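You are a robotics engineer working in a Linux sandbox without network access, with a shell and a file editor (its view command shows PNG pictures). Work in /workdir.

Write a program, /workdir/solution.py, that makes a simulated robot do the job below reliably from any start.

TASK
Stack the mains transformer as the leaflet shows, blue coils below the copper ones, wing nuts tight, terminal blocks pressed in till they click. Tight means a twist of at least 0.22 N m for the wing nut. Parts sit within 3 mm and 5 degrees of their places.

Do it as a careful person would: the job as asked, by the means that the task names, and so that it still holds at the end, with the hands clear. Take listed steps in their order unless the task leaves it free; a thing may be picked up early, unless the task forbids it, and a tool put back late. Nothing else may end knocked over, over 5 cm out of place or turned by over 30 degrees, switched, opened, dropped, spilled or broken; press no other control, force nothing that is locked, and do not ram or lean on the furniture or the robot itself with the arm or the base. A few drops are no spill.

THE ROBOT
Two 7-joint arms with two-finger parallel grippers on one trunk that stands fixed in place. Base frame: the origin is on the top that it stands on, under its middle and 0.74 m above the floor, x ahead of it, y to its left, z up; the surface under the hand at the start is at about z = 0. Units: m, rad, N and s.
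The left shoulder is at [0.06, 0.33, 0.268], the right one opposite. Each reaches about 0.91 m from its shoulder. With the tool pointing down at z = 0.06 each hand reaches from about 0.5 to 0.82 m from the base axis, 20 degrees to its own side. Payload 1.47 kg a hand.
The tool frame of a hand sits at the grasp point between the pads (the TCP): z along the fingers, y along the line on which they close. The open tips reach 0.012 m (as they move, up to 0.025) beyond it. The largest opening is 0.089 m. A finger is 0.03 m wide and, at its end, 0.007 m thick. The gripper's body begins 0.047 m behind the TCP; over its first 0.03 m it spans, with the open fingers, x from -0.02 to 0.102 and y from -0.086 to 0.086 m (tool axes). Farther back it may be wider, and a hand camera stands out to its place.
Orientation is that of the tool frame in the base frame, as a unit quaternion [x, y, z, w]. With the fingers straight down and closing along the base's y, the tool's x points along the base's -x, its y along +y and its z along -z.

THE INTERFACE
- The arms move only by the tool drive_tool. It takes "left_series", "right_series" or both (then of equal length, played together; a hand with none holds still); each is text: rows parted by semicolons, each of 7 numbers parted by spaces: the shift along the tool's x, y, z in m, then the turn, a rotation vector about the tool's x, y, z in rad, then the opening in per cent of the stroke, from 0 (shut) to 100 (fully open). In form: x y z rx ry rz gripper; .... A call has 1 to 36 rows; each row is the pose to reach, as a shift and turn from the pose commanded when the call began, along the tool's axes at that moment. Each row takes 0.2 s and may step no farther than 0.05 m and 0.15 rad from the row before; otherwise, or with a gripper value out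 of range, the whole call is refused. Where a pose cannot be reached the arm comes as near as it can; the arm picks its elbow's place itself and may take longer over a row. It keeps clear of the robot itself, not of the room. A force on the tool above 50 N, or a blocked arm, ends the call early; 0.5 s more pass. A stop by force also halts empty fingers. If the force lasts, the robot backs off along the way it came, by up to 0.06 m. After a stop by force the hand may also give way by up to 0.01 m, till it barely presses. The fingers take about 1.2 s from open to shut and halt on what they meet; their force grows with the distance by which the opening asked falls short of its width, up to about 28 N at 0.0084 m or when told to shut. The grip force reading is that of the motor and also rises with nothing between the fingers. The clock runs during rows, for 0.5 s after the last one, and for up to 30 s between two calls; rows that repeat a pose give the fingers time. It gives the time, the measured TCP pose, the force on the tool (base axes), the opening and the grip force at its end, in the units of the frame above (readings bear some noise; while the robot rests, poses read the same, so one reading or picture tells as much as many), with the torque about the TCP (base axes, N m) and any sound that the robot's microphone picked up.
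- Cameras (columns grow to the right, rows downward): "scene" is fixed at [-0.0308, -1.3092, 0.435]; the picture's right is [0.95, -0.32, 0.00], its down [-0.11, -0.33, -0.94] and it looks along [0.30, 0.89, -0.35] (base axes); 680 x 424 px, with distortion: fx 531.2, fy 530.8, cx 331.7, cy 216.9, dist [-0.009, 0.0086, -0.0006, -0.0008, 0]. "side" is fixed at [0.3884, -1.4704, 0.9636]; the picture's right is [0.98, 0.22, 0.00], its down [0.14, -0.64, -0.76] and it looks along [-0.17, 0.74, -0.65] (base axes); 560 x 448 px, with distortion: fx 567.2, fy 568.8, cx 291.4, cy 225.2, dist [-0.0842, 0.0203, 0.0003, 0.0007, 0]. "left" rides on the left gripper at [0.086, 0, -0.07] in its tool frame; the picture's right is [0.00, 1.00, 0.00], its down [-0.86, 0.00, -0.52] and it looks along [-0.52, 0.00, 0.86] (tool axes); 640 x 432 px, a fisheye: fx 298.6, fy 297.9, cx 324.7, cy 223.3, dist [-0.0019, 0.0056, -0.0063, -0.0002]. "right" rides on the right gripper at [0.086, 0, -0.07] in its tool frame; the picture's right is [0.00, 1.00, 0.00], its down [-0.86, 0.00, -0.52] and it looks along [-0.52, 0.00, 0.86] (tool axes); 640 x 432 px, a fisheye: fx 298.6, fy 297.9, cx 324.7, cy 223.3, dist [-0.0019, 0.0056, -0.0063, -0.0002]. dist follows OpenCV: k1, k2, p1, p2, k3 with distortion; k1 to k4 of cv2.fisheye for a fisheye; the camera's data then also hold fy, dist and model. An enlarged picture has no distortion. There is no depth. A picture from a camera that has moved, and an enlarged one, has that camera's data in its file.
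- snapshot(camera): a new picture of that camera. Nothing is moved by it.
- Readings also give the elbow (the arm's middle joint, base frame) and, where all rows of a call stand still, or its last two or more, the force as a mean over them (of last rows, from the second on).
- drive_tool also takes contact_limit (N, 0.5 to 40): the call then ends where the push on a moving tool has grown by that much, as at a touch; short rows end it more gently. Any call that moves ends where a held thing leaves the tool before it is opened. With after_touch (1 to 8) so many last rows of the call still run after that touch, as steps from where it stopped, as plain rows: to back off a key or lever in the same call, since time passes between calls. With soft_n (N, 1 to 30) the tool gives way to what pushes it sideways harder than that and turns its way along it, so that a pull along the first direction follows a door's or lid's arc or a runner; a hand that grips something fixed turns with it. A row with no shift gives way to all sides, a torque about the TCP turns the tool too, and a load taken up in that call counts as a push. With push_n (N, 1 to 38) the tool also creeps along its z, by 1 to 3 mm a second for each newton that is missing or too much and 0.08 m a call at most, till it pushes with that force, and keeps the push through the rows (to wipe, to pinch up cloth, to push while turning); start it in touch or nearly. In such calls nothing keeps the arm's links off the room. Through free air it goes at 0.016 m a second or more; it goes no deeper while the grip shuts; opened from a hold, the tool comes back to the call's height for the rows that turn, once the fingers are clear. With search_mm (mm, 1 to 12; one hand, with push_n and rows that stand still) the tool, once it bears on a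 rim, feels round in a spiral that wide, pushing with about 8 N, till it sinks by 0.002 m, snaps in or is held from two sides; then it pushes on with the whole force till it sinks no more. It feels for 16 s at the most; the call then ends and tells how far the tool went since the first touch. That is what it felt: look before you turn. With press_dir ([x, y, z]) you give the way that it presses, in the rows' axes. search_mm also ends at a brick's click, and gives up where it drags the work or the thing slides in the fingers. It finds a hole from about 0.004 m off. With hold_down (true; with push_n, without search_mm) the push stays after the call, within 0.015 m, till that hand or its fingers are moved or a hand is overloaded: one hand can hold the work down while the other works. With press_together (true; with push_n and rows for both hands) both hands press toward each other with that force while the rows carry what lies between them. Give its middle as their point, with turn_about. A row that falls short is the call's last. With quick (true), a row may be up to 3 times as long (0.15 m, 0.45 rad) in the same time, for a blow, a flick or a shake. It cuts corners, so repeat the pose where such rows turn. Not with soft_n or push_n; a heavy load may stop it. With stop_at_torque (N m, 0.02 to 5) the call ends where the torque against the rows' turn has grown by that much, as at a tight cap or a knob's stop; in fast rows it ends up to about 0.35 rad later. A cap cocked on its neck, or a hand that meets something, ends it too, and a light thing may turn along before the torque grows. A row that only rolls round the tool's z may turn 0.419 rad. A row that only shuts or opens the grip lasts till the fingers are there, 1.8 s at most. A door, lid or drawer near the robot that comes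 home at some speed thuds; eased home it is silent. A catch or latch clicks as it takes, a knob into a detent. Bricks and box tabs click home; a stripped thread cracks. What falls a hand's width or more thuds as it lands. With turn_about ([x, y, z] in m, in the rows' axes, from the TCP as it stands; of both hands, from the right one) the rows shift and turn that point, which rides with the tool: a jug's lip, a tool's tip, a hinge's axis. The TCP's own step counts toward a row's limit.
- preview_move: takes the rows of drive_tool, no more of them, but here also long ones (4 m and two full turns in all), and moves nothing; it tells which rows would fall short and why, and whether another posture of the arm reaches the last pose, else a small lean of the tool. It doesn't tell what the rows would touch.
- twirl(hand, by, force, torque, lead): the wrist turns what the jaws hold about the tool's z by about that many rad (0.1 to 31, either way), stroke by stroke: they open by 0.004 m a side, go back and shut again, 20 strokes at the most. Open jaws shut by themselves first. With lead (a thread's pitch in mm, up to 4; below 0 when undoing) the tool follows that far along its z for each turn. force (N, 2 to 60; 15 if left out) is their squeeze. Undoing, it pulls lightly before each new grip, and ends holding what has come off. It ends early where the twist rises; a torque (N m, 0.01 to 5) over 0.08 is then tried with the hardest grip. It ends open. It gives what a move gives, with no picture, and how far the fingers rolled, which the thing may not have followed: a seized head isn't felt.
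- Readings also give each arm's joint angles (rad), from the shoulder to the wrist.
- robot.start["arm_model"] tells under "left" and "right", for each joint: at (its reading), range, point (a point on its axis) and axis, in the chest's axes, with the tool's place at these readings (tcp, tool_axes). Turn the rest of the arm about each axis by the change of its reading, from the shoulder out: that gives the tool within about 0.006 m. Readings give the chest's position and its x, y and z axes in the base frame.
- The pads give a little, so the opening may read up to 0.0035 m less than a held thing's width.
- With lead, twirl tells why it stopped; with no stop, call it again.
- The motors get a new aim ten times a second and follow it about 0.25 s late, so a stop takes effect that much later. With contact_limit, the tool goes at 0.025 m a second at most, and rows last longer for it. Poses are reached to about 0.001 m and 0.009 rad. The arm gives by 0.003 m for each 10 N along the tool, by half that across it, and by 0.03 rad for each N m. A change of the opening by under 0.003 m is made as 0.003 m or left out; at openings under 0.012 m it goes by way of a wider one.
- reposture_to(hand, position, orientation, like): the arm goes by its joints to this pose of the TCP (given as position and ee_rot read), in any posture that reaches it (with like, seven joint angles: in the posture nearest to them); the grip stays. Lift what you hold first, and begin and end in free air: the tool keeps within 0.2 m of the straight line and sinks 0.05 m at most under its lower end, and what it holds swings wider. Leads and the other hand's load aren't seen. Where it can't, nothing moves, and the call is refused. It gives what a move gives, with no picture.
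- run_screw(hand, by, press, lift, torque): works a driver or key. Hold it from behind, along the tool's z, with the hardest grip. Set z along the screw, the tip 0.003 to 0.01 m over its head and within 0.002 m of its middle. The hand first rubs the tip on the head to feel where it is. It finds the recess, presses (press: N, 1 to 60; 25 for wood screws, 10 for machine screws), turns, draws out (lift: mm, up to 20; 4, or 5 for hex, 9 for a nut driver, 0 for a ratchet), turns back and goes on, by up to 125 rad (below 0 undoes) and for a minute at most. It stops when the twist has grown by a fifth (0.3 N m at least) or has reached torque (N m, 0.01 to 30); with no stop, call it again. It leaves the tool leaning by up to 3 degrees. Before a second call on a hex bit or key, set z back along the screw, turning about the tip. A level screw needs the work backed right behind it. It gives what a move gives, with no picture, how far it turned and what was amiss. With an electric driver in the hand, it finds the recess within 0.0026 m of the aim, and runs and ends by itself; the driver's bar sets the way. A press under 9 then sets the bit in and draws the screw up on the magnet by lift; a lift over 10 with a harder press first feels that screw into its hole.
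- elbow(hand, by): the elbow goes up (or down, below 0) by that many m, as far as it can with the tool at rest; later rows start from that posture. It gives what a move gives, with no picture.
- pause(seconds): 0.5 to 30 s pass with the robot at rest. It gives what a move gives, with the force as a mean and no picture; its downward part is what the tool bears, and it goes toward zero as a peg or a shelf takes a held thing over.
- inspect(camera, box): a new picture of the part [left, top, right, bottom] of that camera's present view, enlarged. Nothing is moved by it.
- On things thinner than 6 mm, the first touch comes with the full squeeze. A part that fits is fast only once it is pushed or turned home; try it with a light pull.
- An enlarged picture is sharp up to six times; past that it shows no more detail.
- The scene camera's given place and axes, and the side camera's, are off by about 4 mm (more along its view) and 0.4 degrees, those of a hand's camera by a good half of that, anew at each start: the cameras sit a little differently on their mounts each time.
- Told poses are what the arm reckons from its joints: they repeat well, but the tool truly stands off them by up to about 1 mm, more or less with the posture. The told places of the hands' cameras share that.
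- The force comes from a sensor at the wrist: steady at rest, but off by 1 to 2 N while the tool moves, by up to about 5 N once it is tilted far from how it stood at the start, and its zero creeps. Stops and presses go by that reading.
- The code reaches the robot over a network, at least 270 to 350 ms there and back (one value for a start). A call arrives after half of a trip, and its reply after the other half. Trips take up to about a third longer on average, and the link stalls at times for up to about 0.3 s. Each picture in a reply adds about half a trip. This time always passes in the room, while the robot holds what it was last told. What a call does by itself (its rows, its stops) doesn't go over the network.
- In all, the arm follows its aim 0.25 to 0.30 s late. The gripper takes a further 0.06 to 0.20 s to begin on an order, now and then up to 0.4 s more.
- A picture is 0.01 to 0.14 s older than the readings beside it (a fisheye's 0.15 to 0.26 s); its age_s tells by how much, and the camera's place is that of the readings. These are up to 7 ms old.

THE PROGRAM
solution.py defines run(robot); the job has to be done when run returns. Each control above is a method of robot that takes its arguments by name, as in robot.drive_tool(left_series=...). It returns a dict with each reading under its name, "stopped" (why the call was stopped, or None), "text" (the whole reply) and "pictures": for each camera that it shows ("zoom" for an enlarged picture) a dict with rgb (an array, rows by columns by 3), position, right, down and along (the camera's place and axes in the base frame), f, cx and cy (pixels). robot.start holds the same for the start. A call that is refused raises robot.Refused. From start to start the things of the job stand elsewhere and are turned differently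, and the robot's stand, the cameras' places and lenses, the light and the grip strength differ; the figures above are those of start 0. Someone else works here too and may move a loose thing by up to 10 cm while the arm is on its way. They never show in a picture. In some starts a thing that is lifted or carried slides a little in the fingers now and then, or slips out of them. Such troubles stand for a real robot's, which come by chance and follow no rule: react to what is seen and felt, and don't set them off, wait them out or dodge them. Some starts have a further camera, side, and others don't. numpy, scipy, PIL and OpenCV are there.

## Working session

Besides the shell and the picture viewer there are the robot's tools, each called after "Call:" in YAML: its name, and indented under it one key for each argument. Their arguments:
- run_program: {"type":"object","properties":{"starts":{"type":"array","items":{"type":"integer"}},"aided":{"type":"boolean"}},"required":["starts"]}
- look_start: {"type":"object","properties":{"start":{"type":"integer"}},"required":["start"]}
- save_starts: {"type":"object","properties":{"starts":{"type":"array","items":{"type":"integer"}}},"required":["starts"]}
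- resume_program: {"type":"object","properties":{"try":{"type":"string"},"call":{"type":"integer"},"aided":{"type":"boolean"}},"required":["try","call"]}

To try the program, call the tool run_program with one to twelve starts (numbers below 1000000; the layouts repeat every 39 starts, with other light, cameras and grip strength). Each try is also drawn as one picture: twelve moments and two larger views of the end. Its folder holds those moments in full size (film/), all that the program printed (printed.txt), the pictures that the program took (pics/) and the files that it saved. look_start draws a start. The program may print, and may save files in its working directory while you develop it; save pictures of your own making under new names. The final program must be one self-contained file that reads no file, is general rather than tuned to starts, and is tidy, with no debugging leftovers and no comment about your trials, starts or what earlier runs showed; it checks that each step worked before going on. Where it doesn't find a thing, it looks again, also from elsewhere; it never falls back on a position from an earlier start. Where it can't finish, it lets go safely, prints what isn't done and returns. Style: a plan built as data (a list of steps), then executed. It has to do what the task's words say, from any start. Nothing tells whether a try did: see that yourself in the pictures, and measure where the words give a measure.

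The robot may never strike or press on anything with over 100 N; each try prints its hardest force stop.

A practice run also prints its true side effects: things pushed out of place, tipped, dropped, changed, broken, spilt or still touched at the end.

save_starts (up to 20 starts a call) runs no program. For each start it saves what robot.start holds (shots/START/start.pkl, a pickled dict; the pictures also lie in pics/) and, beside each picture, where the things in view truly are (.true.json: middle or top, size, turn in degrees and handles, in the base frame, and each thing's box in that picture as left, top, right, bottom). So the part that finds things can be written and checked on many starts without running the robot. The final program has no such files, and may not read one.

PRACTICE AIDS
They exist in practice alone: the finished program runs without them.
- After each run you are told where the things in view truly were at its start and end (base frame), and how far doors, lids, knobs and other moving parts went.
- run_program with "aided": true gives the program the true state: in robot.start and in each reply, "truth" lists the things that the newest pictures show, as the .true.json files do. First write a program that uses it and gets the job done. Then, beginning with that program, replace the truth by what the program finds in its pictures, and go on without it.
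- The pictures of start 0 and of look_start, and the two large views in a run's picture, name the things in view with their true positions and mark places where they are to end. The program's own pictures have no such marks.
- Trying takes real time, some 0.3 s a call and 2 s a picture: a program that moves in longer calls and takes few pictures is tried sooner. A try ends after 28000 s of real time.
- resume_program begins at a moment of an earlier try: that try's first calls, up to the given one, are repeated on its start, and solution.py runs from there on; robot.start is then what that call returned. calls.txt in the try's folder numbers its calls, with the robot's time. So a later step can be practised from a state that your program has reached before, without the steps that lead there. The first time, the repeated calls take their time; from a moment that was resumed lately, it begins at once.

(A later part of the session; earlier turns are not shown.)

View /workdir/pics/m1.png

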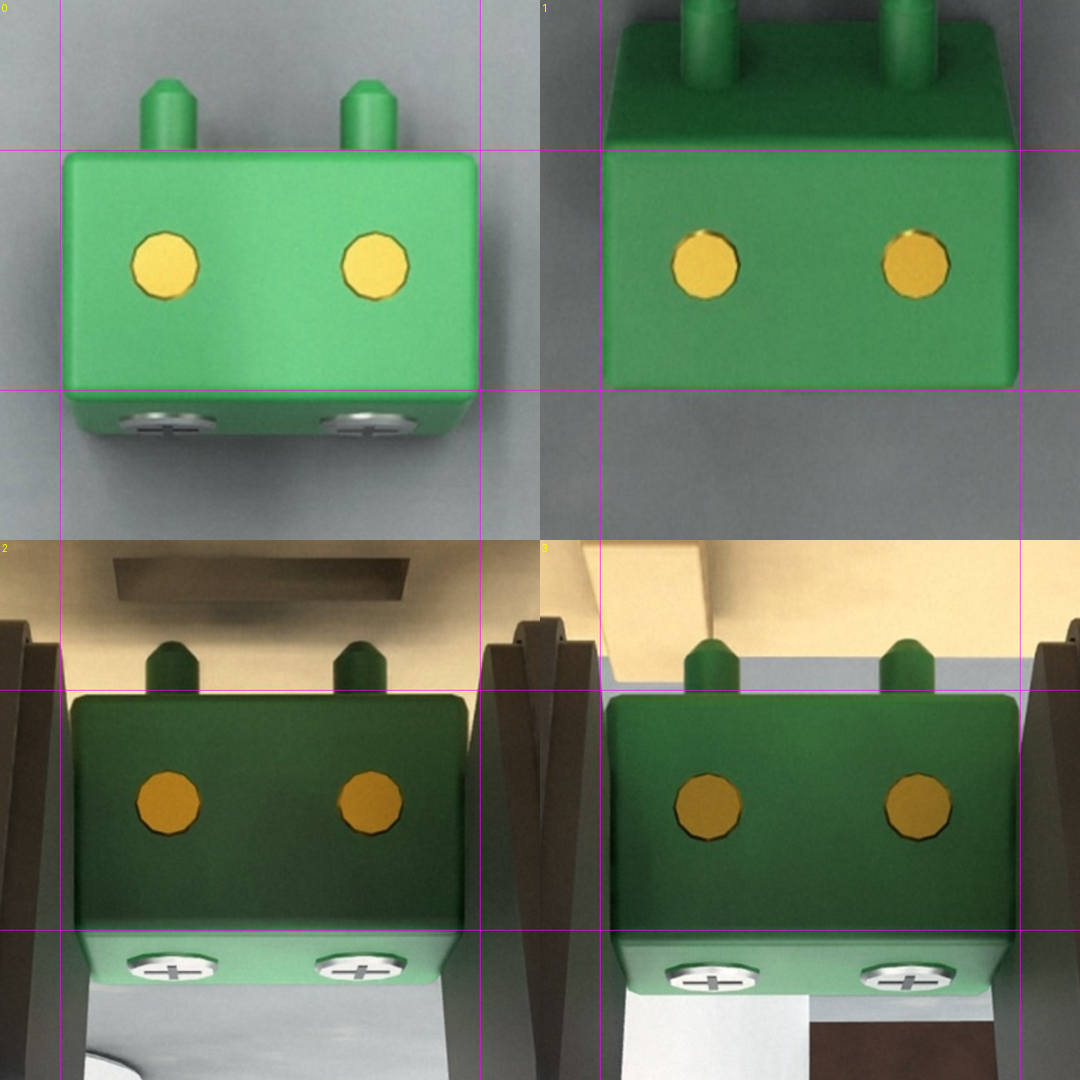

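```bash
cd /workdir; cat build.py; wc -l src/*.py; cat src/a_geometry.py src/b_shapes.py
```

```text
import glob,sys,base64,pickle
# build.py [hooks] [other dev files] [RUN:CALL]  -- RUN:CALL embeds runs/RUN/v/stateCALL.pkl for resume_program
src=''.join(open(f).read() for f in sorted(glob.glob('/workdir/src/*.py')))
for extra in sys.argv[1:]:
    if ':' in extra:
        run,call=extra.split(':')[:2]; f=glob.glob(f'/workdir/runs/{run}*/v/state{int(call):04d}.pkl')[0]; raw=open(f,'rb').read()
        step=sum(t[2] for t in pickle.loads(raw)['things']) if extra.count(':')==1 else int(extra.split(':')[2])
        src+=f'\n_RESUME=({base64.b64encode(raw)!r},{step},{int(call)})\n'; print('resume',f,'at step',step)
    else: src+='\n\n'+open(f'/workdir/dev/{extra}.py').read()
compile(src,'solution.py','exec');open('/workdir/solution.py','w').write(src);print(len(src.splitlines()),'lines')
  103 src/a_geometry.py
  264 src/b_shapes.py
  303 src/c_vision.py
  249 src/d_arm.py
  125 src/e_bench.py
  207 src/f_planner.py
  287 src/g_worker.py
   37 src/h_plan.py
 1575 total
"""Stacks the mains transformer as its leaflet shows.

The hand cameras survey the bench and every thing is found by fitting a wire model to the
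pictures. PLAN lists the leaflet's steps. Each part is looked at again just before it is taken,
measured in the fingers above its seat, lowered under force control and checked in its place.
A part that lies on its side, or that no hand can take straight to its seat, is first set down
on a free spot. Lengths are in metres; part drawings are written in millimetres.
"""
import contextlib
import functools
import itertools
import math
from dataclasses import dataclass, field, replace

import cv2
import numpy as np
from scipy.spatial.transform import Rotation

MM = 0.001
X, Y, Z = 0, 1, 2
QUARTER = math.pi / 2


class Trouble(Exception):
    """A step did not work out."""


class Replan(Trouble):
    """The part is not where the plan had it; nothing has gone wrong yet."""


class Slipped(Trouble):
    """The part has left the fingers."""


# ---------------------------------------------------------------- poses (4 x 4 matrices)

def shift(x=0.0, y=0.0, z=0.0):
    pose = np.eye(4)
    pose[:3, 3] = x, y, z
    return pose


def turn(axis, angle):
    pose = np.eye(4)
    i, j = (axis + 1) % 3, (axis + 2) % 3
    pose[i, i] = pose[j, j] = math.cos(angle)
    pose[j, i] = math.sin(angle)
    pose[i, j] = -pose[j, i]
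    return pose


def make_pose(rotation, position):
    pose = shift(*position)
    pose[:3, :3] = rotation
    return pose


def inverse(pose):
    return make_pose(pose[:3, :3].T, -pose[:3, :3].T @ pose[:3, 3])


def to_world(pose, points):
    return points @ pose[:3, :3].T + pose[:3, 3]


def to_local(pose, points):
    return (points - pose[:3, 3]) @ pose[:3, :3]


def from_twist(twist):
    return make_pose(Rotation.from_rotvec(twist[3:]).as_matrix(), twist[:3])


def to_twist(pose):
    return np.concatenate([pose[:3, 3], Rotation.from_matrix(pose[:3, :3]).as_rotvec()])


def raised(pose, height):
    return shift(z=height) @ pose


def angle_between(a, b):
    return math.acos(np.clip((np.sum(a[:3, :3] * b[:3, :3]) - 1) / 2, -1, 1))


def gap_between(a, b):
    return float(np.hypot(*(a[:2, 3] - b[:2, 3])))


def unit(vectors):
    return vectors / np.maximum(np.linalg.norm(vectors, axis=-1, keepdims=True), 1e-12)


def wrapped(angle):
    return (angle + math.pi) % (2 * math.pi) - math.pi


def tool_pose(position, heading, lean=0.0):
    """Fingers down with the camera toward heading; a lean above 0 raises the camera's side."""
    return shift(*position) @ turn(Z, heading) @ turn(X, math.pi) @ turn(Y, lean)


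# ---------------------------------------------------------------- drawings of the things

def line(start, end, pitch):
    """Edge samples (point, direction) that keep off the corners."""
    start, end = np.array(start, float), np.array(end, float)
    length = np.linalg.norm(end - start)
    inset = min(0.2, 3.5 / length)
    steps = np.linspace(inset, 1 - inset, max(2, round(length / pitch)))[:, None]
    return np.hstack([(start + steps * (end - start)) * MM, 0 * steps + (end - start) / length])


def chain(corners, pitch):
    return np.vstack([line(a, b, pitch) for a, b in zip(corners, corners[1:])])


def oblong(x, y, z, length, width, pitch):
    signs = ((1, 1), (-1, 1), (-1, -1), (1, -1), (1, 1))
    return chain([(x + i * length / 2, y + j * width / 2, z) for i, j in signs], pitch)


def uprights(x, low, high, length, width, pitch):
    corners = [(x + i * length / 2, j * width / 2) for i in (1, -1) for j in (1, -1)]
    return np.vstack([line((*corner, low), (*corner, high), pitch) for corner in corners])


def cuboid(length, width, height, pitch):
    return np.vstack([oblong(0, 0, height / 2, length, width, pitch),
                      oblong(0, 0, -height / 2, length, width, pitch),
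                      uprights(0, -height / 2, height / 2, length, width, pitch)])


def circle(x, y, z, radius, count, axis=Z):
    angles = np.linspace(0, 2 * math.pi, count, endpoint=False)
    spokes = np.roll(np.stack([0 * angles, np.cos(angles), np.sin(angles)], 1), axis, 1)
    return np.hstack([((x, y, z) + radius * spokes) * MM, np.cross(np.eye(3)[axis], spokes)])


def box(x, y, z, length, width, height):
    """A solid: middle, half sizes, and whether it is a cylinder about z."""
    return (*(MM * np.array([x, y, z, length / 2, width / 2, height / 2])), 0)


def drum(x, y, z, diameter, height):
    return (*box(x, y, z, diameter, diameter, height)[:6], 1)


def square_ring(height):
    return ([box(s * 18.82, 0, 0, 12.35, 50, height) for s in (1, -1)]
            + [box(0, s * 18.82, 0, 50, 12.35, height) for s in (1, -1)])


def symmetries(count, flips=False, axis=Z):
    turns = [turn(axis, 2 * math.pi * k / count) for k in range(count)]
    return turns + ([t @ turn((axis + 1) % 3, math.pi) for t in turns] if flips else [])


@dataclass
class Rest:
    """A way in which a thing lies on a level top, and the face that it then shows from above."""
    pose: np.ndarray
    level: float
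    period: float
    face: list
    stands: bool


def rest(height, level, period, face, tip=np.eye(4), stands=True):
    return Rest(raised(tip, height * MM), level * MM, period, np.array(face, float) * MM, stands)


@dataclass
class Shape:
    solids: list
    edges: list = field(default_factory=list)
    colour: str = "grey"
    rests: list = field(default_factory=list)
    rods: list = field(default_factory=list)        # cylinders about z: x, y, low, high, radius
    alike: list = field(default_factory=list)       # turns after which it is the same
    grips: list = field(default_factory=list)       # closing axis, width, points for the pads to cover
    dip: float = 0.0                                # how far the tips may reach below its underside
    holder: str = ""                                # what it lies on when it is laid out

    def __post_init__(self):
        self.solids = np.array(self.solids)
        self.edges = np.vstack([np.zeros((0, 6)), *self.edges])
        self.radius = float(np.max(np.linalg.norm(abs(self.solids[:, :3]) + self.solids[:, 3:6], axis=1)))

    def outline(self, eye):
        """The edge samples, with the sides of the cylinders as seen from eye."""
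        samples = [self.edges]
        for x, y, low, high, radius in self.rods:
            away = np.array([x, y]) - eye[:2] / MM
            sine = min(radius / max(np.linalg.norm(away), 1e-6), 0.9)
            ahead = unit(away)
            across = np.array([-ahead[1], ahead[0]]) * math.sqrt(1 - sine * sine)
            for side in (across, -across):
                foot = (x, y) + radius * (side - sine * ahead)
                samples.append(line((*foot, low), (*foot, high), max(1.2, (high - low) / 14)))
        return np.vstack(samples)


def grip(axis, width, spread, height=0.0):
    """A pair of faces to pinch; the pads should cover the box of half sizes spread at that height."""
    patch = np.array(list(itertools.product(np.linspace(-1, 1, 5), repeat=3))) * spread + (0, 0, height)
    return np.array(axis, float), width * MM, np.unique(patch, axis=0) * MM


def round_grips(width, length, height):
    axis, width, patch = grip((1, 0, 0), width, (0, width / 8, length / 2), height)
    return [(to_world(same, axis), width, to_world(same, patch)) for same in symmetries(24)[:12]]


def square_grips(height):
    return [grip((1, 0, 0), 50, (0, 12, height / 2)), grip((0, 1, 0), 50, (12, 0, height / 2))]


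def spots(*pairs):
    """The given points of a face with their mirror images."""
    return [(i * x, j * y) for x, y in pairs for i in (1, -1) for j in (1, -1)]


PLATE_TOP, LEG_TOP, COLLAR_TOP, STUD_TOP, BAR_TOP = 34.0, 103.0, 33.0, 150.0, 135.0
LEG, STUD, SOCKET = 38.0, 81.0, 21.0
BOARD_TOP = 10 * MM
ON_SIDE = turn(X, QUARTER)
RING_FACE = spots((19, 19), (19, 6), (6, 19))
WING = [(8.2, -7.2), (17.1, -2.85), (19.4, 4.7), (16.0, 10.5), (10.9, 8.55), (7.3, 2.1)]
LEAFLET_SLOPE = turn(Y, -math.radians(62))


def coil(colour):
    edges = [oblong(0, 0, z, side, side, 3) for z in (14, -14) for side in (50, 25.3)]
    edges += [oblong(0, 0, z, 50, 50, 6) for z in (12, -12)]
    return Shape(square_ring(28), edges, colour, [rest(14, 28, QUARTER, RING_FACE)],
                 alike=symmetries(4, True), grips=square_grips(20))


SHAPES = {
    "core": Shape(
        [box(0, 0, 3.5, 194, 84, 7), box(0, 0, 20, 124, 30, 26), box(0, 0, 33, 132, 54, 2)]
        + [solid for s in (1, -1) for solid in (box(s * LEG, 0, 68.5, 24, 24, 69), drum(s * STUD, 0, 20, 18, 26),
                                               drum(s * STUD, 0, 91.5, 8, 117))],
        [oblong(0, 0, 6.7, 194, 84, 7), oblong(0, 0, PLATE_TOP, 131.6, 53.6, 4)]
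        + [edge for s in (1, -1) for edge in (oblong(s * LEG, 0, LEG_TOP, 23.4, 23.4, 2.5),
                                              uprights(s * LEG, 36, 101, 23.7, 23.7, 8),
                                              oblong(s * LEG, 0, PLATE_TOP, 24, 24, 5),
                                              circle(s * STUD, 0, 32.6, 8.7, 14),
                                              circle(s * STUD, 0, STUD_TOP, 3, 16))],
        "brown", [rest(0, PLATE_TOP, math.pi, spots((5, 5), (5, 20), (16, 12), (30, 21), (58, 21)))],
        rods=[(s * STUD, 0, low, high, 3.9) for s in (1, -1) for low, high in ((40, 128), (130, 149))],
        alike=symmetries(2)),
    "leaflet": Shape([box(152, 0, -50, 304, 420, 100)], [oblong(152, 0, 0, 304, 420, 8)],
                     rests=[rest(1, 0, 2 * math.pi, [], LEAFLET_SLOPE)]),
    "board": Shape(
        [box(0, 0, 5, 180, 190, 10)] + [box(s * 60, -65, 14, 17, 41, 8) for s in (1, -1)],
        [oblong(0, 0, 10, 180, 190, 7)] + [oblong(0, s * 35, 10, 20, 6, 2) for s in (1, -1)],
        "wood", [rest(0, 10, math.pi, spots((20, 10), (70, 10), (20, 80), (80, 85)))], alike=symmetries(1)),
    "pedestal": Shape([box(0, 0, 4, 70, 70, 8), box(0, 0, 8.5, 38, 38, 17)]),
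    "blocks": Shape([box(s * 55, 0, 6, 12, 48, 12) for s in (1, -1)]),
    "robot": Shape([drum(60, s * 330, 150, 130, 300) for s in (1, -1)]
                   + [box(0, 0, 50, 170, 90, 100), drum(0, 0, 400, 60, 800)]),
    "parked arm": Shape([drum(0, 0, 400, 230, 520)]),
    "room": Shape([box(300, 0, -50, 3000, 3000, 100), box(1300, 0, 500, 1000, 3000, 1000)]
                  + [box(x, s * 1080, z / 2, length, 1000, z) for s in (1, -1)
                     for x, length, z in ((300, 1000, 70), (720, 400, 280))]),
    "spacer": Shape(
        square_ring(6), [oblong(0, 0, z, side, side, 3) for z in (3, -3) for side in (50, 25.3)],
        "red", [rest(3, 6, QUARTER, RING_FACE)], alike=symmetries(4, True), grips=square_grips(6),
        dip=1.5 * MM, holder="pedestal"),
    "blue coil": coil("blue"),
    "copper coil": coil("pale"),
    "yoke": Shape(
        [box(0, 0, 0, 100, 24, 24)], [cuboid(99.7, 23.7, 23.7, 3)],
        "grey", [rest(12, 24, math.pi, spots((10, 6), (25, 6), (42, 6)))], alike=symmetries(4, True, X),
        grips=[grip((0, 1, 0), 24, (12, 0, 7)), grip((0, 0, 1), 24, (12, 7, 0))]),
    "bar": Shape(
        [box(0, 0, 0, 194, 30, 8)],
        [oblong(0, 0, z, 194, 30, 4) for z in (4, -4)]
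        + [circle(s * x, 0, z, radius, count) for s in (1, -1) for z in (4, -4)
           for x, radius, count in ((STUD, 4.5, 20), (SOCKET - 7, 2.05, 10), (SOCKET + 7, 2.05, 10))],
        "grey", [rest(4, 8, math.pi, spots((5, 8), (45, 8), (70, 8)))], alike=symmetries(2, True),
        grips=[grip((0, 1, 0), 30, (12, 0, 4))], dip=2 * MM, holder="blocks"),
    "sleeve": Shape(
        [drum(0, 0, 0, 15, 94)], [circle(0, 0, z, radius, 20) for z in (47, -47) for radius in (7.45, 4.8)],
        "grey", [rest(47, 94, 0, spots((4.3, 4.3)))], rods=[(0, 0, -47, 47, 7.5)],
        alike=symmetries(24, True), grips=round_grips(15, 14, 39) + round_grips(15, 14, -39)),
    "washer": Shape(
        [drum(0, 0, 0, 24, 3)], [circle(0, 0, z, radius, count) for z in (1.5, -1.5)
                                 for radius, count in ((11.6, 32), (4.6, 20))],
        "grey", [rest(1.5, 3, 0, spots((6, 6)))], alike=symmetries(24, True),
        grips=round_grips(24, 3, 0), dip=3 * MM),
    "nut": Shape(
        [drum(0, 0, -4.6, 16, 11.8)] + [solid for s in (1, -1) for solid in (
            box(s * 12.3, 0, -0.3, 8.6, 3.2, 5), box(s * 14.3, 0, 4.5, 7.6, 3.2, 8))],
        [chain([(s * x, y, z) for x, z in WING], 1.4) for s in (1, -1) for y in (1.6, -1.6)]
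        + [circle(0, 0, z, radius, count) for z in (-10.5, 1.3) for radius, count in ((7.7, 22), (4.3, 12))],
        "grey", [rest(8, 9.6, 2 * math.pi, [(s * 14, -y) for s in (1, -1) for y in (0, 5)], ON_SIDE),
                 rest(10.5, 11.8, math.pi, spots((4, 4)))],
        rods=[(0, 0, -10.5, 1.3, 8)], alike=symmetries(2), grips=[grip((1, 0, 0), 38.8, (0, 1.6, 1.5), 4.7)],
        dip=5 * MM),
    "terminal": Shape(
        [box(0, 0, 0, 28, 18, 16)] + [drum(s * 7, 0, -11.5, 3.8, 7) for s in (1, -1)],
        [cuboid(27.7, 17.7, 15.7, 1.8)] + [circle(s * 7, 0, 8.3, 2.9, 10) for s in (1, -1)]
        + [circle(s * 7, 9.1, -0.5, 2.1, 8, Y) for s in (1, -1)],
        "green", [rest(9, 18, 2 * math.pi, spots((2, 5), (11, 5)), ON_SIDE),
                  rest(8, 16, 2 * math.pi, spots((2, 6), (12, 6)), stands=False)],
        rods=[(s * 7, 0, -14, -8, 1.9) for s in (1, -1)], alike=symmetries(1),
        grips=[grip((1, 0, 0), 28, (0, 7, 5), 1.5), grip((0, 1, 0), 18, (12, 0, 4), 1.5)], dip=2.5 * MM),
}


@dataclass(eq=False)
class Thing:
    kind: str
    pose: np.ndarray
    score: float = 0.0

    @property
    def shape(self):
        return SHAPES[self.kind]


def distance_to(solids, points):
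    """Signed distance of points to the nearest of the solids, all in the solids' frame."""
    offset = abs(points[..., None, :] - solids[:, :3])
    over = offset - solids[:, 3:6]
    is_round = solids[:, 6] > 0
    over[..., 0] = np.where(is_round, np.hypot(offset[..., 0], offset[..., 1]) - solids[:, 3], over[..., 0])
    over[..., 1] = np.where(is_round, -1.0, over[..., 1])
    return (np.linalg.norm(np.maximum(over, 0), axis=-1) + np.minimum(over.max(-1), 0)).min(-1)


def hidden_by(solids, eye, points, skin):
    """Whether the sight line from eye to each point passes a solid thinned by skin."""
    origin = eye - solids[:, :3]
    ray = (points - eye)[:, None, :] + 1e-12
    half = np.maximum(solids[:, 3:6] - skin, 1e-5)
    one, other = (-half - origin) / ray, (half - origin) / ray
    enter, leave = np.minimum(one, other).max(-1), np.maximum(one, other).min(-1)
    a = (ray[..., :2] ** 2).sum(-1)
    b = (ray[..., :2] * origin[:, :2]).sum(-1)
    root = b * b - a * ((origin[:, :2] ** 2).sum(-1) - half[:, 0] ** 2)
    chord = np.sqrt(np.maximum(root, 0))
    is_round = solids[:, 6] > 0
    enter = np.where(is_round, np.maximum(enter, (-b - chord) / a), enter)
    leave = np.where(is_round, np.minimum(leave, (-b + chord) / a), leave)
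    return (np.maximum(enter, 0) < np.minimum(leave, 1)).any(1)


def tip_reach(opening):
    """How far the finger tips stand beyond the TCP; the linkage swings them out as they close."""
    return math.sqrt(0.055 ** 2 - (opening / 2 - 0.0089) ** 2) - 0.0297


def hand_solids(opening):
    """Fingers and body in the tool frame, as far as they hide things from the hand's camera."""
    y, z = opening / 2 / MM, tip_reach(opening) / MM + 4
    solids = [box(0, 0, -95, 42, 108, 110)]
    for s in (1, -1):
        solids += [box(0, s * (y + 3.5), z - 23.5, 32, 7, 47), box(0, s * (y + 7), z - 36, 22, 14, 38),
                   box(0, s * (y + 14), z - 70, 30, 44, 56)]
    return np.array(solids)
```

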